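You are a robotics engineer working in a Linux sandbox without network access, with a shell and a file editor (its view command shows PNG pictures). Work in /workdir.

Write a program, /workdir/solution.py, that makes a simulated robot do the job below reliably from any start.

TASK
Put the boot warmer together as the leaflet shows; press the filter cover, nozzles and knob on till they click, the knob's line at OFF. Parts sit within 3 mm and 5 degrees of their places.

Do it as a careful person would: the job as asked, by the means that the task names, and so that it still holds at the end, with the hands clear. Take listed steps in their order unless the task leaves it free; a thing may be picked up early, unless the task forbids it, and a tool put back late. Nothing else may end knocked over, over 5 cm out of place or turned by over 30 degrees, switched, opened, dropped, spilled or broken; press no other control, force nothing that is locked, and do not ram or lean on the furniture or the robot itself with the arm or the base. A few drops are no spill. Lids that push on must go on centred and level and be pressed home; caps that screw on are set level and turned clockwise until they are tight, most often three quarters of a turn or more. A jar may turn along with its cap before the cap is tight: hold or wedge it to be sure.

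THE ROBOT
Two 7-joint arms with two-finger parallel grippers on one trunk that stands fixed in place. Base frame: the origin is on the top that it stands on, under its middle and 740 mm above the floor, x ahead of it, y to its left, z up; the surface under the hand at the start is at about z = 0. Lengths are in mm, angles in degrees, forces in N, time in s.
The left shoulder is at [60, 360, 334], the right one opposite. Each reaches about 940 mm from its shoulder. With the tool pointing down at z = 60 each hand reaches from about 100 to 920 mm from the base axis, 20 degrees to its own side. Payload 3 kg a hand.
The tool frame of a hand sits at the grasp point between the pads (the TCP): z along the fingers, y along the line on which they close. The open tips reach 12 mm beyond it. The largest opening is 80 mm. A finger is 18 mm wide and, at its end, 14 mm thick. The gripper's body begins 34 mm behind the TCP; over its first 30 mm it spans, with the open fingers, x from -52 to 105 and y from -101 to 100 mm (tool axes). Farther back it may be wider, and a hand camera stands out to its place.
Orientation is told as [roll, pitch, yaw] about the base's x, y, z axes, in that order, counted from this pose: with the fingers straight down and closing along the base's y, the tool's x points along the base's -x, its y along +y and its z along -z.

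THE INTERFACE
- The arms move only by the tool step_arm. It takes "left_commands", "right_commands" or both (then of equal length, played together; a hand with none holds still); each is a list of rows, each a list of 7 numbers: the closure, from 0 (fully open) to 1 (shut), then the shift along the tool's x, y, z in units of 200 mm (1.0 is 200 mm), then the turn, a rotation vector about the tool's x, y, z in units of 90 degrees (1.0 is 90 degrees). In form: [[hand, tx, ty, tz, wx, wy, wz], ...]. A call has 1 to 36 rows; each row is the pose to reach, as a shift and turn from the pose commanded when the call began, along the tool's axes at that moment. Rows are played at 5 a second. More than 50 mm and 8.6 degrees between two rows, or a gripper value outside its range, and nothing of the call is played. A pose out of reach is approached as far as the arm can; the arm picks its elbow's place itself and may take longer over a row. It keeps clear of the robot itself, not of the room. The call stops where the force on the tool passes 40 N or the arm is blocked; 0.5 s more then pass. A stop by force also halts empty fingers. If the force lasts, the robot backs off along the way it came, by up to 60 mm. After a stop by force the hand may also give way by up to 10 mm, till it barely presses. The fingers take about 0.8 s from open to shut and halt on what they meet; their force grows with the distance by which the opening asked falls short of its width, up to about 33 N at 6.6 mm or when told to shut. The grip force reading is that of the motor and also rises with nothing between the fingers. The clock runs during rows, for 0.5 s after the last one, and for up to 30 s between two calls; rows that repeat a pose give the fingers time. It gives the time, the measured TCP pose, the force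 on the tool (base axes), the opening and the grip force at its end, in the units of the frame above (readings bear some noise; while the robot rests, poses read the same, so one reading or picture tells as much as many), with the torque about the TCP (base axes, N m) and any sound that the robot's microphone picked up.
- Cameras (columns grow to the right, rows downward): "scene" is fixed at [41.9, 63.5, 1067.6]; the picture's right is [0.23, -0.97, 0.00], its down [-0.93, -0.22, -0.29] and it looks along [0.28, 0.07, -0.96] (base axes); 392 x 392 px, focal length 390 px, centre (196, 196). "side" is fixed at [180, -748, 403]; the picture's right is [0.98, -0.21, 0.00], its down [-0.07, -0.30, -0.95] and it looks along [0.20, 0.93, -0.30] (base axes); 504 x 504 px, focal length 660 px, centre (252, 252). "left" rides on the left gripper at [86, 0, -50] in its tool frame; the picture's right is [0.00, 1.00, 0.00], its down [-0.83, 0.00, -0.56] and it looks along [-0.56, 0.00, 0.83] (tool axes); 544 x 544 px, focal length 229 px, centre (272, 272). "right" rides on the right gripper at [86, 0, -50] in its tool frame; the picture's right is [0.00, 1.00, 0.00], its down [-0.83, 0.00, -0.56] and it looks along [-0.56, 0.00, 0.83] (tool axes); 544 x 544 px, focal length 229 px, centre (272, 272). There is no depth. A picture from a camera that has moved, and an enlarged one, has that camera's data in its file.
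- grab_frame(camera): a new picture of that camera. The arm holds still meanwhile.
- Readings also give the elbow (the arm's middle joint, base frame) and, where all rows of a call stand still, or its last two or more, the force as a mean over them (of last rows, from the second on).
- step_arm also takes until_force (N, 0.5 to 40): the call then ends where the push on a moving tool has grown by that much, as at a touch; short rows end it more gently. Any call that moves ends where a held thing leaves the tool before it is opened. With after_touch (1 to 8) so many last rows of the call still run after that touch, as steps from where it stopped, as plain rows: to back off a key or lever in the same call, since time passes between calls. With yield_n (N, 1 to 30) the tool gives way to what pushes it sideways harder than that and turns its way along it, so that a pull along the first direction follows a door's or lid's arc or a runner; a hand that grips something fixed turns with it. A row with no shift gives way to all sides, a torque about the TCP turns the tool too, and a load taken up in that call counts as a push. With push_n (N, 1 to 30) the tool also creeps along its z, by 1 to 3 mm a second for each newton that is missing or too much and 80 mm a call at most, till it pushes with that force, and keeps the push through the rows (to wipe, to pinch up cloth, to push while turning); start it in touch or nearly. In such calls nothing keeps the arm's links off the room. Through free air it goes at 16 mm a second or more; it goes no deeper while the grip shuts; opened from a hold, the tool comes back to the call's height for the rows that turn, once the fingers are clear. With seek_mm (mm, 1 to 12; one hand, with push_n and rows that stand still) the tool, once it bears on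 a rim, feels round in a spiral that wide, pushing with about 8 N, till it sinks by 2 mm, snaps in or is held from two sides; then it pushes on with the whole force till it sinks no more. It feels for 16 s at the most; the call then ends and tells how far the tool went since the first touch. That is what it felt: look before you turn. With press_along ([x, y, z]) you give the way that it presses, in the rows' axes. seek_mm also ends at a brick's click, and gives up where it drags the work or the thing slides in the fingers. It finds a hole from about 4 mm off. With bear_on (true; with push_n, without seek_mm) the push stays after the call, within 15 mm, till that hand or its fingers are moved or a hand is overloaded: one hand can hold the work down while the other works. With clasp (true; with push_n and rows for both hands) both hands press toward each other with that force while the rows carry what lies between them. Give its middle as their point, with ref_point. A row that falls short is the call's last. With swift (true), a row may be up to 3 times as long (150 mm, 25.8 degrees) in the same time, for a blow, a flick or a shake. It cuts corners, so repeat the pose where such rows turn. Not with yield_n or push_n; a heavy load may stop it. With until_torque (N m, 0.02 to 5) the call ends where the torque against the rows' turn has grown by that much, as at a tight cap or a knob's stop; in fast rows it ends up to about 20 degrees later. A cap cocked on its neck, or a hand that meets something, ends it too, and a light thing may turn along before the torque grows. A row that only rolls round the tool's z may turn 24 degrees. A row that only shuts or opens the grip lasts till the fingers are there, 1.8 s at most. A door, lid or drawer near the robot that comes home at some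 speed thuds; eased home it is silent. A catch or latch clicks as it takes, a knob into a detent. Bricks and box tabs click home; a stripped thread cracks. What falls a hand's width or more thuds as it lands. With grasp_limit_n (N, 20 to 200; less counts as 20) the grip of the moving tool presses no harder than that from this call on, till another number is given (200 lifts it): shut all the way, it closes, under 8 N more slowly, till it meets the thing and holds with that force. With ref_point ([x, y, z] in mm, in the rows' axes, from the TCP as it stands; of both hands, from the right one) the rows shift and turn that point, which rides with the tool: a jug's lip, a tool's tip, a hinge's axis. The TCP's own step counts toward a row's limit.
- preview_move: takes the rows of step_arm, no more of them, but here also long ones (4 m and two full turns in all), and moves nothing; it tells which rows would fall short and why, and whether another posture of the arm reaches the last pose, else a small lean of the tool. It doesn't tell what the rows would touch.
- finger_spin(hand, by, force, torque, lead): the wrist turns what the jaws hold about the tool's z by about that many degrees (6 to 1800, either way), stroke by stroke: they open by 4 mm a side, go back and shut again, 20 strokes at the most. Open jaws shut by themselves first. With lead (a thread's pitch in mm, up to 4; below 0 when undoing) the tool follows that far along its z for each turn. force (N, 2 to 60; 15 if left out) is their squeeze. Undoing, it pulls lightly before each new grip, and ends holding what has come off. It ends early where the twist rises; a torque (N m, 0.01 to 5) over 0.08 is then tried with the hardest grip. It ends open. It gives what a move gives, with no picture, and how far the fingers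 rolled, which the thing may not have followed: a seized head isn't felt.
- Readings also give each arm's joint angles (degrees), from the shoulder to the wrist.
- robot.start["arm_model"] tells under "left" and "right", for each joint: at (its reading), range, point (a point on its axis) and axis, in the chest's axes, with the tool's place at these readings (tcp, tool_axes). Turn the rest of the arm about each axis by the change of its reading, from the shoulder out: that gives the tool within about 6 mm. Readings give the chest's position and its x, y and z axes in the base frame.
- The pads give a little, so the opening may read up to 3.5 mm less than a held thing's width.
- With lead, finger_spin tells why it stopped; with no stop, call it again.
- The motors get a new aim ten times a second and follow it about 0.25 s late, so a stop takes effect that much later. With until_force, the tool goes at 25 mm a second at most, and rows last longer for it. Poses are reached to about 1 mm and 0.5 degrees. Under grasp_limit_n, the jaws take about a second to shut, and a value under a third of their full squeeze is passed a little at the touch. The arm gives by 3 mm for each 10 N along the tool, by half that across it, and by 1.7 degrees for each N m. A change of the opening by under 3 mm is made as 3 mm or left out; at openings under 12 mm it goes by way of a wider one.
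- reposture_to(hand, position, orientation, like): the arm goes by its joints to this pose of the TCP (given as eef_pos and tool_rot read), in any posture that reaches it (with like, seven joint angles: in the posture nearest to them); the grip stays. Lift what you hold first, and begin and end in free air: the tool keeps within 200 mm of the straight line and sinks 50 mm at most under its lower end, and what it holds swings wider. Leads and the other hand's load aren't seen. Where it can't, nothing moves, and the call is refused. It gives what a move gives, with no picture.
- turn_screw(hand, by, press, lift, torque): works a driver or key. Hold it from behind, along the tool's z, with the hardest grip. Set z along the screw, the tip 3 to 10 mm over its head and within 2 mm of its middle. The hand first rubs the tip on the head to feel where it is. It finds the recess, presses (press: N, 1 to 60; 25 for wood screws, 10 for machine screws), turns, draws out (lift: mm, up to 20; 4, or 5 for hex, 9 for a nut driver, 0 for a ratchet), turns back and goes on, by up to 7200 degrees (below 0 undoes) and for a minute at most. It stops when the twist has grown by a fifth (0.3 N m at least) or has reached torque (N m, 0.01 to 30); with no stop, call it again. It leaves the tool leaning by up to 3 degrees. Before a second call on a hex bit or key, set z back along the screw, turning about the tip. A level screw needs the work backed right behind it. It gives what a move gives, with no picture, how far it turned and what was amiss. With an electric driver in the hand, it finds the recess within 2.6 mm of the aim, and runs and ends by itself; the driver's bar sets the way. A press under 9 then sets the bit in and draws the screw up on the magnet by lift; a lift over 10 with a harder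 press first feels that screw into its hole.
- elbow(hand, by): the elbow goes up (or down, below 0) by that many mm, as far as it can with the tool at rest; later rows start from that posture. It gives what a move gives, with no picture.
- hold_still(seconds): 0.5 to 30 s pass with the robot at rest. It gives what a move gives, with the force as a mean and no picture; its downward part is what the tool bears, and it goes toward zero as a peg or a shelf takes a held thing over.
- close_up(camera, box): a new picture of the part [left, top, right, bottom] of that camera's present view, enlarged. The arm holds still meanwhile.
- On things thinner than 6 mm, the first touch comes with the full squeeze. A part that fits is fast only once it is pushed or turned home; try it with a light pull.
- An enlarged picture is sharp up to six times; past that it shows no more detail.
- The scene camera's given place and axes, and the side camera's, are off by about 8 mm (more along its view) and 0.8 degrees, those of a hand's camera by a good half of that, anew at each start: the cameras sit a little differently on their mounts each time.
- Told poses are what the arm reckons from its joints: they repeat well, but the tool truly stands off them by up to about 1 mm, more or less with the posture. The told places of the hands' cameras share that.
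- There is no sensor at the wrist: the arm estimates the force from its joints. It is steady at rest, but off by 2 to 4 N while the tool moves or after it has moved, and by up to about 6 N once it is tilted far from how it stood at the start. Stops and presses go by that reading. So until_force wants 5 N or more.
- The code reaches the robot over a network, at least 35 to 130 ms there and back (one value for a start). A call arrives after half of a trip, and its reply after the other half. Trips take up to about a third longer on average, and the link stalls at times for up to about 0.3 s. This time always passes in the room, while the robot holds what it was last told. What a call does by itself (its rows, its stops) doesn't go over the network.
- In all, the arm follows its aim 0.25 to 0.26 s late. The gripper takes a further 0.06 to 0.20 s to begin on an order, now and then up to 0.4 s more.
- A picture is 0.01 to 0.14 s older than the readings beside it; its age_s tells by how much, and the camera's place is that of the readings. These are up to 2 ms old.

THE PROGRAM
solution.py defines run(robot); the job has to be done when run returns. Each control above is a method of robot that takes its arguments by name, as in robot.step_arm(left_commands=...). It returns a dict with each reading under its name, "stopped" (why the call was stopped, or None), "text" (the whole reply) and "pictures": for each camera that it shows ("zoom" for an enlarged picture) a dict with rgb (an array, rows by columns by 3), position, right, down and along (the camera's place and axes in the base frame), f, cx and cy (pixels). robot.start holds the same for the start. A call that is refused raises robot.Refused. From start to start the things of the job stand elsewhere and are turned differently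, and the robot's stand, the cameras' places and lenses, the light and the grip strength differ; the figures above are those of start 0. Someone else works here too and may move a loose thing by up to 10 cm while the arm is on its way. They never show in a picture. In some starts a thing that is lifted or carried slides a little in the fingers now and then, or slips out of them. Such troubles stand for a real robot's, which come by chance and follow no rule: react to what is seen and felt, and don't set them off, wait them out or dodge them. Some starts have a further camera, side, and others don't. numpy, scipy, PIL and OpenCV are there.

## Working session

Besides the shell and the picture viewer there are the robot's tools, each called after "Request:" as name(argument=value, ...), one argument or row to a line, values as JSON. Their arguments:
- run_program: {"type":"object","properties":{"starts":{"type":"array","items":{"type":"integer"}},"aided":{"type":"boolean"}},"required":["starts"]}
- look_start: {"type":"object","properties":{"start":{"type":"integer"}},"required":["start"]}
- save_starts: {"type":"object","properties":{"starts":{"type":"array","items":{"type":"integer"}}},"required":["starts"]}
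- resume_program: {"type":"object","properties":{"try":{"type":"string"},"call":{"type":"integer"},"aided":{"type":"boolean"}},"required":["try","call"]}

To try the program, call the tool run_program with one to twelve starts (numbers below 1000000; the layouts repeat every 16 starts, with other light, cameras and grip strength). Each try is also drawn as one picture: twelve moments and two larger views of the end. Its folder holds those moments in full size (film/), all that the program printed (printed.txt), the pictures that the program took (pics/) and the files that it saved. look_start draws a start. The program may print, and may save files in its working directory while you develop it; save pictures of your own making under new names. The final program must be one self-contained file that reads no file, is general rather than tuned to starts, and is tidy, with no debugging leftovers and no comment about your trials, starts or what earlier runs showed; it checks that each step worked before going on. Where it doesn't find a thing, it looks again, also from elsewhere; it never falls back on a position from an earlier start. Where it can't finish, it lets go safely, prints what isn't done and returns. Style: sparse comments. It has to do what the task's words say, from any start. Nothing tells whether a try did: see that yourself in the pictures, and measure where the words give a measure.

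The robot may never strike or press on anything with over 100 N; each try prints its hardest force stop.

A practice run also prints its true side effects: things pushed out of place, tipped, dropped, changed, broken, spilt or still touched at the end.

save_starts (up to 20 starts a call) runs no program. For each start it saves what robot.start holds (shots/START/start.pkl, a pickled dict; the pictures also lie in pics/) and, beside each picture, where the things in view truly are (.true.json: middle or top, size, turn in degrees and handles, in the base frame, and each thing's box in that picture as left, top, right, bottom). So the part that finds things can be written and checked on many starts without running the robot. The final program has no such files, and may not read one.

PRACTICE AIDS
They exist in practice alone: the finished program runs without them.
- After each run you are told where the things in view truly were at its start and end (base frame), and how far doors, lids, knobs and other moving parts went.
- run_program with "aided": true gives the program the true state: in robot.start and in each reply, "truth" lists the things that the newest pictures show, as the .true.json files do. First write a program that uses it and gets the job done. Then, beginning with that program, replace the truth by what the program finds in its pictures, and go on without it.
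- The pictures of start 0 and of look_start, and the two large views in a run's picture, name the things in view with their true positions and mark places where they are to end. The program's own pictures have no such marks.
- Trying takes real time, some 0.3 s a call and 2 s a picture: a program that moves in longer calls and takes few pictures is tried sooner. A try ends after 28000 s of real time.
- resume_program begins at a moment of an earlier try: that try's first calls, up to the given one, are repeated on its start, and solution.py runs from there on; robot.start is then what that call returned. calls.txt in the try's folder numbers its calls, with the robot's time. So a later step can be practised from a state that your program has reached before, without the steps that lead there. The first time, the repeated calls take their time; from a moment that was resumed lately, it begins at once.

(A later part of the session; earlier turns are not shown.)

```bash
cd /workdir && ls && wc -l src/*.py && cat build.sh && cat src/a_geometry.py src/b_arm.py
```

```text
__pycache__
build.sh
cal0.pkl
dev.py
dump.py
ed.py
exp
fitdim.py
lib0.py
mont.py
pics
probe_data.pkl
rect.py
rp.py
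runs
shots
show.sh
solution.py
src
start0
sv.py
t_cal.py
t_col.py
t_dbg.py
t_det.py
t_det2.py
t_det3.py
t_face.py
t_fit.py
t_hard.py
t_held.py
t_held2.py
t_held3.py
t_held4.py
t_held5.py
t_lab.py
t_log.py
t_overlay.py
t_plan.py
t_probe.py
t_probe2.py
t_probe3.py
t_probe4.py
t_rand.py
t_shape.py
t_stat.py
t_stock.py
t_tumble.py
t_turn.py
t_why.py
t_why2.py
tile.py
tr.sh
truth.py
   104 src/a_geometry.py
   103 src/b_arm.py
   157 src/c_things.py
   538 src/d_plan.py
   652 src/e_vision.py
   156 src/f_robot.py
   487 src/g_task.py
  2197 total
#!/bin/bash
# build.sh [extra.py] : concatenates the sources (and an experiment) into solution.py
cd /workdir; cat src/*.py "$@" > solution.py; python3 -m py_compile solution.py
"""Assembles the boot warmer in the leaflet's order, with both arms and their hand cameras."""
import contextlib
import copy
import functools
import itertools

import cv2
import numpy as np
from scipy.ndimage import gaussian_filter1d, map_coordinates, uniform_filter
from scipy.sparse.csgraph import dijkstra
from scipy.spatial.transform import Rotation

X, Y, Z = np.eye(3)
TOOL_DOWN = np.diag([-1.0, 1.0, -1.0])
HANDS = ("left", "right")


# ---------------------------------------------------------------- geometry

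def unit(v):
    v = np.asarray(v, float)
    return v / np.maximum(np.linalg.norm(v, axis=-1, keepdims=True), 1e-9)


def turn(axis, degrees):
    return Rotation.from_rotvec(np.multiply.outer(degrees, axis), degrees=True).as_matrix()


def pose(p=(0, 0, 0), R=np.eye(3)):
    T = np.eye(4)
    T[:3, :3], T[:3, 3] = R, p
    return T


def shifted(T, by):
    T = T.copy()
    T[..., :3, 3] += by
    return T


def place(T, points):
    return np.asarray(points, float) @ np.swapaxes(T[..., :3, :3], -1, -2) + T[..., None, :3, 3]


def gap_between(A, B):
    angle = Rotation.from_matrix(A[:3, :3].T @ B[:3, :3]).magnitude()
    return np.linalg.norm(A[:3, 3] - B[:3, 3]), np.degrees(angle)


def ring(r, z, n=36):
    a = np.arange(n) * 2 * np.pi / n
    return np.stack([r * np.cos(a), r * np.sin(a), np.full(n, float(z))], 1)


def corners(low, high):
    return np.array(list(itertools.product(*zip(low, high))), float)


def skin(low, high, spacing):
    """Points over the surface of a box."""
    axes = [np.linspace(a, b, max(2, int(np.ceil((b - a) / spacing)) + 1)) for a, b in zip(low, high)]
    grid = np.stack(np.meshgrid(*axes), -1).reshape(-1, 3)
    return grid[((grid == low) | (grid == high)).any(1)]


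class Solid:
    """A box, or a cylinder along its own z."""

    def __init__(self, low, high, round_=False, T=np.eye(4)):
        self.low, self.high, self.round = np.array(low, float), np.array(high, float), round_
        self.T, self.half = T, (self.high - self.low) / 2
        self.R = T[:3, :3]
        self.centre = T[:3, 3] + self.R @ (self.low + self.half)
        self.reach = np.linalg.norm(self.half)

    def at(self, T):
        return Solid(self.low, self.high, self.round, T @ self.T)

    def distance(self, points):
        p = (points - self.centre) @ self.R
        if self.round:
            d = np.stack([np.hypot(p[..., 0], p[..., 1]) - self.half[0], abs(p[..., 2]) - self.half[2]], -1)
        else:
            d = abs(p) - self.half
        return np.linalg.norm(np.maximum(d, 0), axis=-1) + np.minimum(d.max(-1), 0)

    def entry(self, eye, rays, grow=0.0):
        """At which multiple of each ray from the eye the solid begins; infinite where it is missed."""
        o, d = (eye - self.centre) @ self.R, rays @ self.R
        d = np.where(abs(d) < 1e-9, 1e-9, d)
        half = self.half + grow
        t = np.stack([(-half - o) / d, (half - o) / d])
        enter, leave = t.min(0).max(-1), t.max(0).min(-1)
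        if self.round:
            a, b = d[..., 0] ** 2 + d[..., 1] ** 2, d[..., :2] @ o[:2]
            root = np.sqrt(np.maximum(b * b - a * (o[:2] @ o[:2] - half[0] ** 2), 0))
            enter, leave = np.maximum(enter, (-b - root) / a), np.minimum(leave, (-b + root) / a)
        return np.where((enter < leave) & (leave > 0), enter, np.inf)


def cylinder(r, z0, z1, x=0.0, y=0.0):
    return Solid((x - r, y - r, z0), (x + r, y + r, z1), True)


# ---------------------------------------------------------------- the arms' shape and kinematics

PALM = [Solid((-23, -101, -62), (23, 101, -33)), Solid((-32, -104, -104), (32, 104, -62)),
        Solid((-53, -24, -82), (-25, 24, -41)), Solid((72, -15, -83), (110, 15, -46)),
        Solid((30, -7, -110), (80, 7, -68)), Solid((-45, -100, -158), (45, 90, -104))]
PALM_POINTS = np.vstack([skin(s.low, s.high, 14 if s.high[2] > -50 else 22) for s in PALM])


def fingers(gap):
    sections = [(-6, 12, 0, 14, 9), (-16, -6, 6, 20, 10), (-34, -16, 11, 26, 11)]
    return [Solid((-w, min(s * (gap / 2 + a), s * (gap / 2 + b)), z0), (w, max(s * (gap / 2 + a), s * (gap / 2 + b)), z1))
            for z0, z1, a, b, w in sections for s in (-1, 1)]


def finger_points(gap):
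    return np.vstack([skin(s.low, s.high, 9.5) for s in fingers(gap)])


class Chain:
    """Kinematics of one arm, for whole batches of postures, and spheres that cover its links."""

    def __init__(self, model, chest):
        self.rest = np.array(model["at"], float)
        self.low, self.high = np.array(model["range"], float).T
        self.points = place(chest, model["point"])
        self.axes = unit(np.array(model["axis"]) @ chest[:3, :3].T)
        tool = Rotation.from_matrix(np.array(model["tool_axes"]).T).as_matrix()
        self.tool = chest @ pose(model["tcp"], tool)
        self.shoulder = self.points[0]
        cross = np.cross(np.eye(3), self.axes[:, None])
        self.skew, self.skew2 = cross, cross @ cross
        self.cover_links()

    def cover_links(self):
        shoulder, upper, elbow, wrist, flange = self.points[[0, 2, 3, 4, 6]]
        a2, a4, a6 = self.axes[[1, 3, 5]]
        up = unit(upper - shoulder)
        fore = self.axes[4] * np.sign(self.axes[4] @ (wrist - elbow))
        down = self.tool[:3, 2]
        neck = flange - down * ((flange - wrist) @ down)
        rods = [(0, shoulder - 200 * Z, shoulder, 60, 5), (1, shoulder - 72 * a2, shoulder + 72 * a2, 60, 4),
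                (1, shoulder - 70 * Z - 35 * a2, shoulder - 70 * Z - 35 * a2, 62, 1),
                (2, shoulder + 70 * up + 35 * a2, shoulder + 260 * up, 62, 5),
                (3, elbow - 55 * a4, elbow + 55 * a4, 60, 3), (3, upper - 50 * up, elbow, 58, 3),
                (4, elbow, wrist - 300 * fore, 60, 3), (5, wrist - 280 * fore, wrist - 215 * fore, 60, 3),
                (5, wrist - 170 * fore + 55 * a6, wrist - 50 * fore + 85 * a6, 40, 5),
                (5, wrist + 5 * a6, wrist + 82 * a6, 52, 3), (6, wrist, neck, 54, 3),
                (6, neck - 35 * down, neck + 62 * down, 50, 4)]
        self.link = np.concatenate([[rod[0]] * rod[4] for rod in rods])
        self.balls = np.vstack([np.linspace(a, b, n) for _, a, b, _, n in rods])
        self.radii = np.concatenate([[float(rod[3])] * rod[4] for rod in rods])
        hand = [(0, y, z, 40) for y in (-72, -25, 25, 72) for z in (-68, -122)]
        hand += [(91, 0, -64, 26), (55, 0, -85, 20), (-38, 0, -62, 30), (0, -42, -10, 28), (0, 42, -10, 28)]
        hand = np.array(hand, float)
        self.link = np.concatenate([self.link, [7] * len(hand)])
        self.balls = np.vstack([self.balls, place(self.tool, hand[:, :3])])
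        self.radii = np.concatenate([self.radii, hand[:, 3]])

    def motions(self, q):
        """How each link has moved from rest: [..., 8, 4, 4]."""
        angle = np.radians(q - self.rest)[..., None, None]
        R = np.eye(3) + np.sin(angle) * self.skew + (1 - np.cos(angle)) * self.skew2
        step = np.zeros(R.shape[:-2] + (4, 4))
        step[..., :3, :3], step[..., 3, 3] = R, 1
        step[..., :3, 3] = self.points - (R @ self.points[..., None])[..., 0]
        out = [np.broadcast_to(np.eye(4), step.shape[:-3] + (4, 4))]
        for j in range(7):
            out.append(out[-1] @ step[..., j, :, :])
        return np.stack(out, -3)

    def forward(self, q):
        return self.motions(q)[..., 7, :, :] @ self.tool

    def spheres(self, q):
        M = self.motions(q)[..., self.link, :, :]
        return (M[..., :3, :3] @ self.balls[..., None])[..., 0] + M[..., :3, 3]

    def solve(self, T, q, rounds=40, margin=3.0):
        """Moves the postures q [n, 7] by the least that brings the tool to T; also tells which arrived."""
        q, T = np.array(q, float), np.broadcast_to(T, (len(q), 4, 4))
        arrived, busy = np.zeros(len(q), bool), np.arange(len(q))
        for _ in range(rounds):
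            M = self.motions(q[busy])
            now = M[:, 7] @ self.tool
            spin = Rotation.from_matrix(T[busy, :3, :3] @ now[:, :3, :3].transpose(0, 2, 1)).as_rotvec()
            error = np.hstack([(T[busy, :3, 3] - now[:, :3, 3]) / 300, spin])
            done = np.linalg.norm(error, axis=1) < 1e-3
            arrived[busy[done]] = True
            busy, M, now, error = busy[~done], M[~done, :7], now[~done], error[~done]
            if not len(busy):
                break
            axes = (M[..., :3, :3] @ self.axes[..., None])[..., 0]
            points = (M[..., :3, :3] @ self.points[..., None])[..., 0] + M[..., :3, 3]
            Jt = np.concatenate([np.cross(axes, now[:, None, :3, 3] - points) / 300, axes], -1)
            stuck = (q[busy] <= self.low + margin) | (q[busy] >= self.high - margin)
            Jt = Jt * np.where(stuck, 0.3, 1.0)[..., None]
            step = Jt @ np.linalg.solve(Jt.transpose(0, 2, 1) @ Jt + 2e-3 * np.eye(6), error[..., None])
            step = np.degrees(step[..., 0]) * np.where(stuck, 0.3, 1.0)
            step /= np.maximum(abs(step).max(1, keepdims=True) / 25, 1)
            q[busy] = np.clip(q[busy] + step, self.low + margin, self.high - margin)
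        return q, arrived
```

```bash
cd /workdir && cat src/c_things.py src/d_plan.py
```

```text
# ---------------------------------------------------------------- the things on the table

class Kind:
    """The shape of a sort of thing. Its frame has the origin under its middle and z up, as it is fitted."""

    def __init__(self, name, colour, pieces, solids, grips=(), spins=1, soft=False, marks=(), signs=()):
        self.name, self.colour, self.solids, self.soft = name, colour, solids, soft
        self.pieces = pieces    # convex sets of points that together give its outline
        self.grips = grips      # where the pads may take it: a height on its axis, and how far the tips pass that
        self.spins = spins      # how many turns about z fit its place equally well
        self.marks = marks      # edges on it: a colour (None for light), points, ways into that colour, and normals
        self.signs = signs      # such edges that tell which way up it is
        points = np.vstack(pieces)
        self.size = points.max(0) - points.min(0)
        self.height = self.size[2]
        self.middle = (points.max(0) + points.min(0)) / 2
        self.round = solids[0].round
        self.shell = np.vstack([np.vstack([ring(s.half[0], z, 10) for z in np.linspace(0, self.height, 3 + int(self.height / 20))])
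                                if s.round else skin(s.low, s.high, 20) for s in solids[:1]])

    def resting(self, R):
        """The pose in which it lies on z = 0 over the origin, turned by R."""
        points = np.vstack(self.pieces) @ R.T
        middle = R @ self.middle
        return pose((-middle[0], -middle[1], -points[:, 2].min()), R)

    def level(self, R):
        """The attitude nearest to R in which it can rest on a flat top."""
        up = R[2]
        ways = [Z, -Z, unit(up * (1, 1, 0))] if self.round else [Z, -Z, X, -X, Y, -Y]
        return R @ Rotation.align_vectors([up], [max(ways, key=up.dot)])[0].as_matrix()

    def flips(self):
        """Motions that leave its outline about the same."""
        spins = (0, 180) if self.round else (0, 90, 180, 270)
        return [pose(self.middle, turn(Y, spin)) @ pose(-self.middle) for spin in spins]


def turned(name, colour, *profiles, **more):
    pieces = [np.vstack([ring(r, z, 48) for r, z in profile]) for profile in profiles]
    points = np.vstack(pieces)
    return Kind(name, colour, pieces, [cylinder(points[:, 0].max(), 0, points[:, 2].max())], **more)


def circles(radii, z, face, width=1.0):
    """Round edges on an end face, light outside of them or, with a radius below 0, inside."""
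    out = ring(1, 0, 96)
    points = np.vstack([abs(r) * out + z * Z for r in radii])
    return None, points, np.vstack([np.sign(r) * width * out for r in radii]), 0 * points + face


def stripes():
    points = np.array([(x, y, z) for x in range(-12, 13, 4) for y in (-9, 9) for z in np.linspace(4.45, 23.55, 10)])
    return None, points, np.resize([-Z, Z], points.shape), np.sign(points * Y)


def tube(name, colour, h):
    out = ring(1, 0, 48)
    band = [("teal", 16 * out + z * Z, 0 * out + way, out) for z, way in ((25, Z), (29, -Z))]
    return turned(name, colour, [(14.5, 0), (16, 1.5), (16, h - 1.5), (14.5, h)], spins=24, signs=band,
                  marks=[circles([BORE], h, Z), circles([BORE], 0, -Z), *band],
                  grips=((h - 19, 9), (h - 12, 4), (h / 2, 9), (h / 2, 4)))


def base_rims():
    points, ways = [], []
    collars = [(xy, r, z) for xy in SOCKETS for r, z in ((-20.9, 86), (16.4, 84.4))]
    for xy, r, z in collars + [(WELL, 23.1, 75.5), (WELL, -25.9, 75.5), (SHAFT, -2.3, 73.3)]:
        way = ring(1, 0, 48 if abs(r) > 5 else 16)
        points.append(abs(r) * way + (*xy, z))
        ways.append(np.sign(r) * way)
    for xy, (a, b, sign), side in itertools.product(SLOTS, ((20.7, 9.7, 1), (24.4, 13.4, -1)), (-1, 1)):
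        for way, middle, along, count in ((Y, b * Y, 0.85 * a * X, 14), (X, a * X, 0.7 * b * Y, 7)):
            points.append((*xy, 78) + side * middle + np.linspace(-along, along, count))
            ways.append(np.tile(sign * side * way, (count, 1)))
    return None, np.vstack(points), np.vstack(ways), 0 * np.vstack(ways) + Z


BORE = 13.6
FILTER = turned("air filter", "blue", [(21.5, 0), (22.5, 1), (22.5, 23), (21.5, 24)],
                grips=((20, 4.5), (12, 8), (12, 3)), spins=24, soft=True)
COVER = turned("filter cover", "white", [(29.5, 0), (29.5, 28)], grips=((18, 9), (22, 5), (14, 2)), spins=24,
               signs=[circles([-4.6, 7.9, -11.1, 14.4, -17.5, 20.6], 28, Z)])
KNOB = turned("timer knob", "red", [(15, 0), (15, 18.5), (13.5, 20)], grips=((14, 9), (16, 5), (10, 7), (10, 2)),
              signs=[circles([4], 0, -Z, 2)])
NOZZLE = turned("nozzle", "teal", [(20, 0), (20, 14)],
                [(20, 14), (22, 17), (22, 28), (17.5, 38), (15, 40), (0.5, 42)],
                grips=((22.5, 9), (24.5, 4.5), (22.5, 2)), spins=24)
LONG_TUBE, SHORT_TUBE = tube("long tube", "dark", 160), tube("short tube", "white", 100)
CARTRIDGE = Kind("charcoal cartridge", "orange", [corners((-20, -9, 0), (20, 9, 42))],
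                 [Solid((-20, -9, 0), (20, 9, 42))], grips=((32, 9), (37, 5), (21, 5), (21, 1)), spins=2,
                 signs=[stripes()])
TUBES = (LONG_TUBE, SHORT_TUBE)
KIT = {FILTER: 1, COVER: 1, CARTRIDGE: 2, KNOB: 1, LONG_TUBE: 2, SHORT_TUBE: 2, NOZZLE: 4}

DECK = 60.0
SOCKETS = [(x, 42.0) for x in (-135.0, -45.0, 45.0, 135.0)]
SLOTS = [(-72.0, -40.0), (72.0, -40.0)]
WELL, SHAFT = (0.0, -40.0), (132.0, -40.0)
BASE = Kind("warmer base", "dark",
            [np.vstack([ring(r, z, 16) + (x, y, 0) for x in (-160, 160) for y in (-75, 75) for r, z in ((1, 0), (5, 3), (5, 57), (4, 59), (2, 60))])]
            + [np.vstack([ring(21, z) + (*xy, 0) for z in (DECK, 86)]) for xy in SOCKETS],
            [Solid((-165, -80, 0), (165, 80, DECK)), cylinder(26, DECK, 76, *WELL), cylinder(3, DECK, 74, *SHAFT)]
            + [cylinder(21, DECK, 86, *xy) for xy in SOCKETS]
            + [Solid((x - 24.5, y - 13.5, DECK), (x + 24.5, y + 13.5, 78)) for x, y in SLOTS], marks=[base_rims()])
COLLAR = turned("socket", "dark", [(21, 0), (21, 26)], grips=((14, 9),))
BOARD = Kind("peg board", "brown", [corners((-62.5, -62.5, 0), (62.5, 62.5, 16))],
             [Solid((-62.5, -62.5, 0), (62.5, 62.5, 16))]
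             + [cylinder(12, 16, 36, x, y) for x in (-35, 35) for y in (-35, 35)])
LEAN = pose(R=turn(X, -28))
LEAFLET = Kind("leaflet", "white", [place(LEAN, corners((-210, 0, 0), (210, 1, 300)))],
               [Solid((-210, 0, 0), (210, 60, 300), T=LEAN), Solid((-212, 5, 0), (212, 192, 3))])

TABLE = Solid((-400, -1500, -100), (1200, 1500, 0))
FIXTURES = [TABLE, Solid((735, -1500, 0), (900, 1500, 1500)), cylinder(46, 0, 105),
            Solid((-100, -30, 90), (62, 30, 135)), Solid((-250, -25, 135), (22, 25, 1100))]
UNSEEN = [Solid((-60, -1500, 0), (735, 1500, 180)), Solid((420, -1500, 0), (735, 1500, 285))]


class Thing:
    def __init__(self, kind, T):
        self.kind, self.T, self.fitted = kind, T, False

    @property
    def solids(self):
        return [s.at(self.T) for s in self.kind.solids]

    @property
    def middle(self):
        return place(self.T, self.kind.middle)[0]

    @property
    def upright(self):
        return self.T[2, 2] > 0.9

    @property
    def tumbled(self):
        """Whether it has to be turned over before a hand can fit it."""
        return not self.upright and self.kind not in TUBES


class Step:
    """One part of the leaflet: where it goes on the base, and how far it slides to get there."""

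    def __init__(self, kind, xy, z, depth, clicks=False):
        self.kind, self.seat, self.depth, self.clicks = kind, pose((*xy, z)), depth, clicks
        self.tried, self.part = False, None


def leaflet_steps():
    tubes = [LONG_TUBE, LONG_TUBE, SHORT_TUBE, SHORT_TUBE]
    return ([Step(FILTER, WELL, 62, 14), Step(COVER, WELL, 62, 24, True)]
            + [Step(CARTRIDGE, xy, 62, 16) for xy in SLOTS] + [Step(KNOB, SHAFT, 63, 11, True)]
            + [Step(kind, xy, 62, 24) for kind, xy in zip(tubes, SOCKETS)]
            + [Step(NOZZLE, xy, 48 + kind.height, 14, True) for kind, xy in zip(tubes[::-1], SOCKETS[::-1])])


# ---------------------------------------------------------------- planning

FAR = 60.0
PLAY = 14.0         # the jaws open this much wider than the part
STAND_OFF = 55.0    # the hand looks from this far above before it goes for a part
HOVER = 28.0        # a part is looked at this far above the rim that takes it
SLIDE, SLIDE_TURN = 46.0, 15.0      # the base may be slid and turned this far to make room for a hand
SWINGS = (0, -22, 22, -45, 45, -70, 70)
PARKED = {"left": np.array([40, -55, 0, 80, 0, 115, -45.0]), "right": np.array([0, -55, 0, 80, 0, 115, -45.0])}


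def other_hand(hand):
    return HANDS[hand == "left"]


def cheapest(choices):
    return min(filter(None, choices), key=lambda choice: choice.cost, default=None)


def room(points, solids, radii=0.0):
    """The least distance from each set of points [n, m, 3] to the solids."""
    centre = points.mean(1)
    spread = (np.linalg.norm(points - centre[:, None], axis=2) + radii).max(1)
    least = np.full(len(points), FAR)
    for solid in solids:
        near = solid.distance(centre) < spread + FAR
        if near.any():
            least[near] = np.minimum(least[near], (solid.distance(points[near]) - radii).min(1))
    return least


def sphere_gaps(a, ra, b, rb):
    square = (a * a).sum(-1)[..., None] + (b * b).sum(-1)[..., None, :] - 2 * a @ np.swapaxes(b, -1, -2)
    return np.sqrt(np.maximum(square, 0)) - np.asarray(ra)[..., None] - rb


def hand_room(T, gap, solids):
    """Spare distance around the hand at the poses T."""
    return np.minimum(room(place(T, PALM_POINTS), solids) - 4, room(place(T, finger_points(gap)), solids) - 1.5)


def dragged(T, handle, shift):
    """Where the base comes to lie when a point of it is drawn along: its friction lets it turn as it slides."""
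    step, gyration = shift * (1, 1, 0) / 6, 99.0 ** 2
    for count in range(6):
        lever = (handle + count * step - T[:3, 3]) * (1, 1, 0)
        move = (gyration * step + lever * (lever @ step)) / (gyration + lever @ lever)
        T = pose(T[:3, 3] + move, turn(Z, np.degrees(np.cross(lever, move)[2] / gyration)) @ T[:3, :3])
    return T


class Grasp:
    """The tool's pose in the frame of a part: spun round its axis, then tilted about the closing line."""

    def __init__(self, kind, grip, spin, tilt):
        R = turn(Z, spin) @ TOOL_DOWN @ turn(Y, tilt)
        self.T = pose(grip[0] * Z - (12 - grip[1]) * R[:, 2], R)
        self.grip, self.spin, self.tilt = grip, spin, tilt
        self.width = kind.size[0] if kind.round else abs(R[:, 1]) @ kind.size
        self.gap = min(self.width + PLAY, 79.0)

    def as_held(self, grip, spin):
        """This grasp as it has turned out, spun on round the part's axis."""
        grasp = copy.copy(self)
        grasp.T, grasp.spin = pose(R=turn(Z, spin)) @ np.linalg.inv(grip), self.spin + spin
        return grasp


@functools.lru_cache(None)
def grasp_families(kind):
    """Grasps that differ only in their spin, with a handicap for each family; the best come first."""
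    families = []
    tilts = [*range(-165, 181, 15), -7.5, 7.5, 22.5, 37.5, 52.5, 67.5]
    for (rank, grip), tilt in itertools.product(enumerate(kind.grips), tilts):
        for offset in (0,) if kind.round else (0, 90):
            grasps = [Grasp(kind, grip, spin, tilt) for spin in range(offset, 360, 15 if kind.round else 180)]
            if room(place(grasps[0].T[None], PALM_POINTS), kind.solids)[0] > 4:
                poor_view = 4 * (tilt < -15) + (tilt < 0) + 2 * (45 < tilt < 75)
                families.append((abs(tilt) / 15 + poor_view + 2 * rank + offset / 30 + 3 * (tilt % 15 > 0), grasps))
    return sorted(families, key=lambda family: family[0])


class Option:
    """A way for one hand to be at a part: its posture there, and the one above from which it comes."""

    def __init__(self, hand, grasp, q, q_above, cost):
        self.hand, self.grasp, self.q, self.q_above, self.cost = hand, grasp, q, q_above, cost


class Transfer:
    def __init__(self, part, goal, pick, put, cost, tip=np.eye(4)):
        self.part, self.goal, self.pick, self.put, self.cost = part, goal, pick, put, cost
        self.tip = tip          # of a part that is being turned over: how it leans at the goal when it is let go
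        self.spin = pose(R=turn(Z, put.grasp.spin - pick.grasp.spin)) @ tip if put else None
        self.stroke = None      # of a tube that serves as a rake: the part that it pushes on from the goal, and how far


class Planner:
    def __init__(self, start):
        chest = pose(start["chest position"], np.array(start["chest axes"]).T)
        self.chains = {h: Chain(start["arm_model"][h], chest) for h in HANDS}
        self.q = {h: np.array(start[h + "_joint angles"], float) for h in HANDS}
        self.things = []
        self.base = self.home = None
        self.unseen = list(UNSEEN)
        self.bare_table = np.zeros((0, 3))
        self.shunned = []       # hands and poses of grasps that have gone wrong
        self.upset = False      # whether anything has fallen, so that parts may lie in any attitude
        self.stuck = []         # things for which the present search has found no move
        self.random = np.random.default_rng(0)
        self.fixtures = list(FIXTURES)
        self.trunk = np.array([(*chain.shoulder[:2], z) for chain in self.chains.values() for z in (30, 70, 110, 150)])
        for chain in self.chains.values():
            x, y = chain.shoulder[:2]
            self.fixtures += [cylinder(74, 0, 85, x, y), cylinder(64, 85, 140, x, y),
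                              Solid((x - 155, y - 96, 0), (x + 5, y + 96, 95))]

    def obstacles(self, without=()):
        return self.fixtures + self.unseen + [s for t in self.things if t not in without for s in t.solids]

    def loose(self, kind=None):
        return [t for t in self.things if t.kind in KIT and not t.fitted and kind in (None, t.kind)]

    def arm_room(self, hand, q, solids, other_q=None, load=None):
        """Spare distance of the links from the room, from the other arm and from each other."""
        chain, other = self.chains[hand], self.chains[other_hand(hand)]
        balls, radii, link = chain.spheres(q), chain.radii, chain.link
        moving = (link >= 2) & (link < 7)
        spare = room(balls[:, moving], solids, radii[moving]) - 6
        others = other.spheres(PARKED[other_hand(hand)] if other_q is None else other_q)
        spare = np.minimum(spare, sphere_gaps(balls, radii, others, other.radii).min((1, 2)) - 16)
        spare = np.minimum(spare, sphere_gaps(balls[:, link == 7], radii[link == 7], self.trunk, 102).min((1, 2)))
        for outer, inner in (((link >= 5) & (radii < 60), link <= 2),
                             (link == 7, (link <= 5) & (radii > 39) & (radii != 52))):
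            gaps = sphere_gaps(balls[:, outer], radii[outer], balls[:, inner], radii[inner])
            spare = np.minimum(spare, gaps.min((1, 2)) - 4)
< truncated lines 294-438 >
...k
            if len(found) == 2:
                break
        return cheapest(found)

    def lay_aside(self, part, spots):
        """A transfer that lays the lying part where it can be stood up from, or None."""
        before, solids = part.T, [solid for solid in self.obstacles((part,)) if solid is not TABLE]
        for spot in spots:
            found = []
            for yaw in range(0, 360, 45):
                part.T = goal = shifted(part.kind.resting(turn(Z, yaw) @ part.kind.level(before[:3, :3])), spot)
                onward = room(place(goal[None], part.kind.shell), solids)[0] > 25 and self.stand_on(part, [spot])
                part.T = before
                if transfer := onward and self.transfer(part, goal, STAND_OFF, 24):
                    transfer.cost += onward.cost
                    found.append(transfer)
            if found:
                return cheapest(found)
        return None

    def turn_over(self, part, spots):
        """A transfer that turns the part upright, or from its head on to its side: let go, it falls the last bit."""
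        kind, solids = part.kind, self.obstacles((part,))
        picks = [cheapest(self.options(hand, kind, part.T, grasps, solids)) for _, grasps in grasp_families(kind) for hand in HANDS]
        picks = sorted(filter(None, picks), key=lambda pick: pick.cost)
        for stance, spot in itertools.product((0, 90) if part.T[2, 2] < -0.5 else (0,), spots):
            best = None
            for short, pick in itertools.product((0, 0.25, 0.45, 0.65), picks):
                line = pick.grasp.T[:3, 1]
                toppling = np.degrees(np.arctan2(np.linalg.norm(np.cross(Z, line) * kind.size), kind.height))
                angle = stance + short * abs(stance - toppling)
                handicap = pick.cost + 12 * short + 0.7 * (9 - pick.grasp.grip[1])
                if not best or handicap + 2 < best.cost:
                    tip = kind.resting(turn(line, -np.copysign(angle, pick.grasp.tilt)))
                    if transfer := self.onward(part, pick, np.linalg.inv(pick.grasp.T), pose(spot), STAND_OFF, 24, tip):
                        transfer.cost += handicap
                        best = cheapest([best, transfer])
            if best:
                return best
        return None

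    def onward(self, part, pick, grip, goal, rise, spins, tip=np.eye(4)):
        """The cheapest way to bring the part to the goal as it now sits in the hand, or None."""
        grasps = [pick.grasp.as_held(grip @ np.linalg.inv(tip), spin) for spin in range(0, 360, 360 // spins)]
        puts = self.options(pick.hand, part.kind, goal, grasps, self.obstacles((part,)), rise)
        return cheapest(Transfer(part, goal, pick, put, put.cost, tip) for put in puts)

    def put_away(self, part, pick, grip):
        """A transfer that stands the held part on a bare place, or None."""
        spots = itertools.islice(self.spots(part, ()), 20)
        found = filter(None, (self.onward(part, pick, grip, pose(spot), STAND_OFF, 24) for spot in spots))
        return cheapest(itertools.islice(found, 3))

    def glides(self, option, shift, solids):
        """Whether the hand can go on along the shift, and rise at its end."""
        chain, q = self.chains[option.hand], np.array([option.q, option.q_above])
        for _ in range(4):
            q, ok = chain.solve(shifted(chain.forward(q), shift / 4), q, 12)
            if not ok.all() or self.clearance(option.hand, q, option.grasp.gap, solids).min() < 3:
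                return False
        return True

    def collar_grasp(self, collar, shift):
        """The best way to hold a socket's collar all the way along the shift, or None."""
        grasps, solids = grasp_families(COLLAR)[0][1], self.obstacles((self.base,))
        return cheapest(option for hand in HANDS for option in self.options(hand, COLLAR, collar.T, grasps, self.obstacles())
                        if self.glides(option, shift, solids))

    def slide_base(self, part, waiting):
        """A slide of the base that lets a hand get at the part, or the move that has to come before it."""
        base, before, slides = self.base, self.base.T, []

        def strikes(goal, solids):
            now, then = room(place(np.array([before, goal]), BASE.shell), solids)
            return then < min(now - 1, 8)

        for xy, angle in itertools.product(SOCKETS, (0, -15, 15, -35, 35, -60, 60, 180, -150, 150)):
            collar, longest = Thing(COLLAR, before @ pose((*xy, DECK))), {}
            for shift in np.outer(range(8, 80, 3), turn(Z, angle) @ X):
                goal = dragged(before, collar.T[:3, 3], shift)
                struck = [t for t in self.things if t is not base and not t.fitted and strikes(goal, t.solids)]
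                distance, spin = gap_between(goal, self.home)
                if (distance > SLIDE or spin > SLIDE_TURN or strikes(goal, self.unseen)
                        or any(t.kind not in KIT or t in waiting for t in struck)):
                    break
                gain = BASE.solids[0].at(goal).distance(part.middle) - 6 * len(struck)
                longest[len(struck)] = gain, collar, shift, goal, struck
            slides += longest.values()
        for gain, collar, shift, goal, struck in sorted(slides, key=lambda slide: -slide[0])[:10]:
            base.T = goal
            frees = self.in_the_way(part, part.T) is not None
            base.T = before
            if frees and struck:
                if transfer := self.make_way(struck[0], (*waiting, part)):
                    return transfer
            elif frees and (option := self.collar_grasp(collar, shift)):
                return Transfer(collar, shifted(collar.T, shift), option, None, option.cost)
        return None

    def openness(self, points):
        """How much room an upright hand has at each of the points, on average over its turns."""
        T = np.array([pose(point, turn(Z, spin) @ TOOL_DOWN) for point in points for spin in range(0, 360, 30)])
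        solids = self.obstacles(self.loose()) + [cylinder(118, 0, 250, *chain.shoulder[:2]) for chain in self.chains.values()]
        return np.minimum(room(place(T, PALM_POINTS), solids), 15).reshape(len(points), -1).mean(1)

    def strokes(self, part):
        """Pushes that bring the part into the open, the best first: their shift, their start, and what they would strike."""
        shifts = np.array([[length * turn(Z, angle) @ X for length in (35, 70, 105, 140)] for angle in range(0, 360, 15)])
        gains = np.array([self.openness(part.middle + row) for row in shifts]) - 0.06 * np.linalg.norm(shifts, axis=2)
        fixed, done = [solid for solid in self.obstacles(self.loose()) if solid is not TABLE], set()
        for index in np.argsort(-gains, axis=None)[:(gains > self.openness([part.middle]) + 1).sum()]:
            direction, length = np.unravel_index(index, gains.shape)
            way = unit(shifts[direction, length])
            shift, behind = shifts[direction, length] + 7 * way, part.middle - np.outer(range(20, 130), way)
            foot = behind[(part.solids[0].distance(behind) > 23).argmax()] * (1, 1, 0) + 4 * Z
            lane = np.linspace(0 * shift, shift, 9)[:, None]
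            pushed, pusher = place(part.T, part.kind.shell) + lane, SHORT_TUBE.shell + foot + lane

            def strikes(solids):
                spare = room(pushed, solids)
                return spare.min() < min(spare[0] - 1, 12) or room(pusher, solids).min() < 6

            if direction not in done and not strikes(fixed) and np.linalg.norm(self.trunk - foot, axis=1).min() > 110:
                done.add(direction)
                yield shift, pose(foot), [thing for thing in self.loose() if thing is not part and strikes(thing.solids)]

    def rake(self, part, waiting):
        """A stroke with a tube that pushes the part into the open, or the move that has to come before it."""
        tubes = [t for t in self.loose(LONG_TUBE) + self.loose(SHORT_TUBE) if t.upright and t is not part]
        tool = next((tube for tube in tubes if self.in_the_way(tube, tube.T) == []), None)
        blockers = []
        for shift, start, struck in itertools.islice(self.strokes(part), 8 if tool else 0):
            struck = [thing for thing in struck if thing is not tool]
            if transfer := not struck and self.transfer(tool, start, STAND_OFF, 24, shift=shift):
                transfer.stroke = part, shift
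                return transfer
            if not blockers and (near := self.in_the_way(tool, start)) is not None:
                blockers = struck + near
        return self.clear_away(blockers, (*waiting, part))

    def clear_away(self, things, waiting):
        return next(filter(None, (self.make_way(thing, waiting) for thing in things)), None)

    def make_way(self, part, waiting=()):
        """A move that frees the part: of the part itself, of a thing in its way, of the base, or of a rake."""
        if len(waiting) > 3 or part in waiting or part in self.stuck:
            return None
        blockers = self.in_the_way(part, part.T)
        if blockers is None:
            transfer = self.slide_base(part, waiting)
        else:
            transfer = self.clear_away(blockers, (*waiting, part)) or self.set_aside(part, waiting)
        transfer = transfer or self.rake(part, waiting)
        if not transfer:
            self.stuck.append(part)
        return transfer

    def next_transfer(self, step, seat):
        """What to move next for this step: its part to the seat, or something out of the way."""
        parts, rise, self.stuck = self.loose(step.kind), step.depth + HOVER, []
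        if step.kind in TUBES:
            fitted = Thing(step.kind, seat)
            for thing in self.loose():
                near = np.linalg.norm((thing.middle - fitted.middle)[:2]) < 260
                if near and self.in_the_way(thing, thing.T, more=fitted.solids) is None:
                    if thing in parts:
                        parts = [thing]
                    elif transfer := self.make_way(thing, (fitted,)):
                        return transfer
        return (cheapest(self.transfer(part, seat, rise, step.kind.spins, True) for part in parts if not part.tumbled)
                or self.clear_away(self.in_the_way(parts[0], seat, rise) or [], (Thing(step.kind, seat),))
                or self.clear_away(parts, ()))


class Router:
    """Finds postures that lead an arm to the goal along straight, clear lines of its joints."""

    def __init__(self, plan, hand, goal, gap, held=None, grip=None):
        self.chain, self.random, self.ends = plan.chains[hand], plan.random, np.array([plan.q[hand], goal])
        self.spare = functools.partial(plan.clearance, hand, gap=gap, solids=plan.obstacles((held,)),
                                       other_q=plan.q[other_hand(hand)], load=place(grip, held.kind.shell) if held else None)
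        self.end_room, self.end_tips = np.minimum(self.spare(self.ends), 18), self.chain.forward(self.ends)[:, :3, 3]

    def passable(self, a, b):
        """Whether the line keeps clear; close to the route's ends it may be as tight as they are."""
        path = self.chain.spheres(np.linspace(a, b, 5))
        q = np.linspace(a, b, 3 + int(np.linalg.norm(np.diff(path, axis=0), axis=2).sum(0).max() / 14))
        away = np.linalg.norm(self.chain.forward(q)[:, None, :3, 3] - self.end_tips, axis=2)
        return (self.spare(q) >= np.minimum(18, (self.end_room - 1.5 + 0.1 * np.maximum(away - 25, 0)).min(1))).all()

    def trail(self, q):
        """Small steps from the posture toward more room, and upward."""
        steps = [q]
        while len(steps) < 16:
            tips = shifted(np.tile(self.chain.forward(steps[-1]), (40, 1, 1)), self.random.normal(0, 10, (40, 3)))
            tips[:, :3, :3] = tips[:, :3, :3] @ turn(Z, self.random.normal(0, 4, 40))
            trials = self.chain.solve(tips, steps[-1] + self.random.normal(0, 3, (40, 7)), 3, 5)[0]
            ranked = trials[np.argsort(-np.minimum(self.spare(trials), 24) - 0.15 * tips[:, 2, 3])]
            steps.append(next((trial for trial in ranked[:8] if self.passable(steps[-1], trial)), steps[-1]))
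        return steps

    def detours(self, start, goal, scatter):
        """Clear postures over the line from start to goal."""
        chain = self.chain
        rises = np.tile([30.0, 70, 120, 190, 280], 6)
        seeds = start + np.repeat([0, 0, 0.35, 0.65, 1, 1], 5)[:, None] * (goal - start)
        seeds = np.clip(seeds + scatter * self.random.normal(0, 8, seeds.shape), chain.low + 5, chain.high - 5)
        moves = rises[:, None] * (Z + np.repeat([0, 0.6, 0, 0, 0.6, 0], 5)[:, None] * X)
        moves += scatter * self.random.normal(0, 0.2, moves.shape) * (rises[:, None] + 30)
        q = chain.solve(shifted(chain.forward(seeds), moves), seeds, 20, 5)[0]
        return q[self.spare(q) > min(18, self.end_room.min() + 4)]

    def link(self, start, goal):
        """The shortest passable way through ever more detours, with its ends; None if there is none."""
        nodes, verdicts = np.array([start, goal]), {}
        for scatter in (0, 1, 2, 2, 3):
            nodes = np.vstack([nodes, self.detours(start, goal, scatter)])
            tips = self.chain.forward(nodes)[:, :3, 3]
            length = (20 + abs(nodes[:, None] - nodes).max(2) + np.linalg.norm(tips[:, None] - tips, axis=2) / 8
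                      + (tips[:, None, 2] + tips[:, 2]) / 30)
            for _ in range(120):
                for (i, j), good in verdicts.items():
                    if not good:
                        length[i, j] = length[j, i] = np.inf
                total, before = dijkstra(length, indices=1, return_predecessors=True)
                if np.isinf(total[0]):
                    break
                path = [0]
                while path[-1] != 1:
                    path.append(before[path[-1]])
                for edge in zip(path, path[1:]):
                    if edge not in verdicts:
                        verdicts[edge] = self.passable(*nodes[list(edge)])
                    if not verdicts[edge]:
                        break
                else:
                    return list(nodes[path])
        return None

    def shortened(self, path):
        kept = [0]
        while kept[-1] < len(path) - 1:
            farther = range(len(path) - 1, kept[-1] + 1, -1)
            kept.append(next((j for j in farther if self.passable(path[kept[-1]], path[j])), kept[-1] + 1))
        return [path[j] for j in kept]

    def route(self):
        """The postures from the present one to the goal, or None."""
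        if path := list(self.ends) if self.passable(*self.ends) else self.link(*self.ends):
            return path
        for _ in range(4):
            out, back = map(self.trail, self.ends)
            if middle := self.link(out[-1], back[-1]):
                return self.shortened(out + middle[1:-1] + back[::-1])
        return None
```

```bash
cd /workdir && sed -n 130,290p src/d_plan.py
```

```text
        others = other.spheres(PARKED[other_hand(hand)] if other_q is None else other_q)
        spare = np.minimum(spare, sphere_gaps(balls, radii, others, other.radii).min((1, 2)) - 16)
        spare = np.minimum(spare, sphere_gaps(balls[:, link == 7], radii[link == 7], self.trunk, 102).min((1, 2)))
        for outer, inner in (((link >= 5) & (radii < 60), link <= 2),
                             (link == 7, (link <= 5) & (radii > 39) & (radii != 52))):
            gaps = sphere_gaps(balls[:, outer], radii[outer], balls[:, inner], radii[inner])
            spare = np.minimum(spare, gaps.min((1, 2)) - 4)
        if load is not None:
            points = place(chain.forward(q), load)
            own = sphere_gaps(points, 0.0, balls[:, link <= 5], radii[link <= 5]).min((1, 2))
            theirs = sphere_gaps(points, 0.0, others, other.radii).min((1, 2))
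            spare = np.minimum.reduce([spare, own, theirs, room(points, solids)])
        return spare

    def clearance(self, hand, q, gap, solids, other_q=None, load=None):
        spare = self.arm_room(hand, q, solids, other_q, load)
        return np.minimum(spare, hand_room(self.chains[hand].forward(q), gap, solids))

    def postures(self, hand, T):
        """Postures with the elbow swung this way and that for each pose in T, and which of them reach it."""
        chain, count = self.chains[hand], len(SWINGS)
        wrist = T[:, :3, 3] - 207 * T[:, :3, 2] - chain.shoulder
        sign = np.sign(chain.axes[0, 2])
        q = np.tile([(swing, 25, -swing, 125, swing / 2, 55, -45.0) for swing in SWINGS], (len(T), 1))
        q[:, 0] += np.repeat(sign * np.degrees(np.arctan2(wrist[:, 1], wrist[:, 0])), count)
        T = np.repeat(T, count, 0)
        local = np.einsum("nij,ni->nj", chain.forward(q)[:, :3, :3], T[:, :3, 0])
        q[:, 6] += sign * np.degrees(np.arctan2(local[:, 1], local[:, 0]))
        q, arrived = chain.solve(T, np.clip(q, chain.low + 8, chain.high - 8))
        return q.reshape(-1, count, 7), arrived.reshape(-1, count)

    def strain(self, hand, q):
        """How awkward the postures are, and how far from the present one."""
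        chain = self.chains[hand]
        edge = np.minimum(q - chain.low, chain.high - q)
        return ((np.maximum(16 - edge, 0) ** 2).sum(-1) / 50 + np.maximum(45 - q[..., 3], 0) / 5
                + (abs(q[..., 2]) + abs(q[..., 4])) / 70 + np.maximum(abs(q[..., 4]) - 100, 0) / 4
                + abs(q - self.q[hand]).max(-1) / 150)

    def reach(self, hand, T, handicap=0.0, gap=80.0):
        """The easiest clear posture for any of the poses T, or None."""
        solids = self.obstacles()
        q, ok = self.postures(hand, T)
        cost, q = (self.strain(hand, q) + np.reshape(handicap, (-1, 1)))[ok], q[ok]
        clear = self.clearance(hand, q, gap, solids) > 12 if len(q) else ok
        return q[clear][cost[clear].argmin()] if clear.any() else None

    def options(self, hand, kind, T_part, grasps, solids, rise=STAND_OFF):
        """The best way to come down on the part with each of the grasps."""
        chain, gap = self.chains[hand], grasps[0].gap
        T = T_part @ np.array([g.T for g in grasps])
        lean = np.degrees(np.arccos(np.clip(-T[:, 2, 2], -1, 1)))
        allowed = (lean < (92 if kind in TUBES else 62)) & (abs(T[:, 2, 1]) < (0.2 if kind.round else 0.72))
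        for shunned_hand, T_shunned in self.shunned:
            allowed &= (shunned_hand != hand) | (abs(T - T_shunned) * (60, 60, 60, 1) > 12).any((1, 2))
        keep, spare = np.flatnonzero(allowed), np.full(len(T), FAR)
        for part in (0, 0.35, 0.7, 1):
            if len(keep):
                near = [s for s in solids if s is not TABLE or part > 0]
                spare[keep] = np.minimum(spare[keep], hand_room(shifted(T[keep], part * rise * Z), gap, near))
                keep = keep[spare[keep] > 0]
        if len(keep):
            pinching = room(place(T[keep], finger_points(grasps[0].width)), solids)
            keep = keep[(hand_room(T[keep], gap, [TABLE]) > 0) & (pinching > -3)]
        if not len(keep):
            return []
        q, ok = self.postures(hand, T[keep])
        index, q = np.repeat(keep, q.shape[1])[ok.ravel()], q[ok]
        if not len(q):
            return []
        above, ok = chain.solve(shifted(T[index], rise * Z), q, 12)
        ok &= abs(above - q).max(1) < 0.35 * rise + 6
        links = np.minimum(self.arm_room(hand, q, solids), self.arm_room(hand, above, solids))
        lever = np.linalg.norm((T[index, :3, 3] - place(T_part, kind.middle))[:, :2], axis=1)
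        cost = (np.maximum(self.strain(hand, q), self.strain(hand, above)) + np.maximum(24 - links, 0) / 5
                + np.maximum(18 - spare[index], 0) / 3 + (lean[index] / 25) ** 1.5 + 20 * abs(T[index, 2, 1])
                + np.maximum(lever - 25, 0) / 2.5)
        best = {index[i]: Option(hand, grasps[index[i]], q[i], above[i], cost[i])
                for i in np.argsort(-cost) if ok[i] and links[i] > 0}
        return list(best.values())

    def transfer(self, part, goal, rise, spins, fitting=False, shift=None):
        """The cheapest way to take the part from where it is to the goal, and on by the shift; None if there is none."""
        kind, solids, best = part.kind, self.obstacles((part,)), None
        for handicap, grasps in grasp_families(kind):
            if best and handicap + 3 >= best.cost:
                break
            if fitting and not -15 <= grasps[0].tilt <= 90:
                continue
            for hand in HANDS:
                picks = self.options(hand, kind, part.T, grasps, solids)
                puts = self.options(hand, kind, goal, grasps, solids, rise) if picks else []
                puts = [put for put in puts if shift is None or self.glides(put, shift, solids)]
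                for pick, put in itertools.product(picks, puts):
                    cost = handicap + pick.cost + put.cost + abs(pick.q - put.q).max() / 120
                    if (put.grasp.spin - pick.grasp.spin) % (360 / spins) == 0 and (not best or cost < best.cost):
                        best = Transfer(part, goal, pick, put, cost)
        return best

    def in_the_way(self, part, T, rise=STAND_OFF, more=()):
        """The fewest loose things that keep the hands from the part at T; None if fixed ones do."""
        loose = [t for t in self.loose() if t is not part]
        solids, best, lowest = self.obstacles((part, *loose)) + list(more), None, np.inf
        for handicap, grasps in grasp_families(part.kind):
            if best == [] or handicap + 3 >= lowest:
                break
            for hand in HANDS:
                for option in self.options(hand, part.kind, T, grasps, solids, rise):
                    path = np.linspace(option.q, option.q_above, 4)
                    near = [t for t in loose if np.linalg.norm(t.middle - T[:3, 3]) < 330]
                    least = np.minimum(self.clearance(hand, path, option.grasp.gap, []), 0)
                    things = [t for t in near if (self.clearance(hand, path, option.grasp.gap, t.solids) < least).any()]
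                    cost = handicap + option.cost + 8 * len(things)
                    if cost < lowest:
                        best, lowest = things, cost
        return best

    def spots(self, part, avoid):
        """Bare places on the table where the part could wait, the roomiest first."""
        points = self.bare_table + 25 * Z
        spare = np.full(len(points), 125.0)
        for solid in self.obstacles((part,)):
            if solid is not TABLE:
                low = max(part.kind.height, solid.centre[2] + solid.half[2]) < 50
                spare = np.minimum(spare, solid.distance(points) * (1.8 if low else 1))
        away = np.linalg.norm((points - part.middle)[:, :2], axis=1)
        score = spare - 0.04 * away - 0.03 * abs(points[:, 0] - 400)
        for thing in avoid:
            score -= np.maximum(270 - np.linalg.norm(points - thing.middle, axis=1), 0)
        score[(spare < max(45, part.kind.size[0] + 5)) | (away < 50)] = -np.inf
        while len(points) and np.isfinite(score.max()):
            best = score.argmax()
            yield self.bare_table[best]
            score[np.linalg.norm(points - points[best], axis=1) < 70] = -np.inf

    def set_aside(self, part, avoid):
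        """A transfer that stands the part on a bare place away from the things to avoid, or gets it nearer to that."""
        spots = list(itertools.islice(self.spots(part, avoid), 8))
        return self.stand_on(part, spots) or (None if part.upright else self.lay_aside(part, spots[:4]))

    def stand_on(self, part, spots):
        """A transfer that stands the part on one of the spots, or None."""
        if part.tumbled:
            return self.turn_over(part, spots)
        found = []
        for number, spot in enumerate(spots):
            for spin in (0,) if part.kind.round else (0, 60, 120):
                transfer = self.transfer(part, pose(spot, self.base.T[:3, :3] @ turn(Z, spin)), STAND_OFF, 24)
                if transfer:
                    transfer.cost += 2 * number + spin / 60
                    found.append(transfer)
                    break
            if len(found) == 2:
                break
        return cheapest(found)

    def lay_aside(self, part, spots):
        """A transfer that lays the lying part where it can be stood up from, or None."""
        before, solids = part.T, [solid for solid in self.obstacles((part,)) if solid is not TABLE]
        for spot in spots:
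            found = []
```

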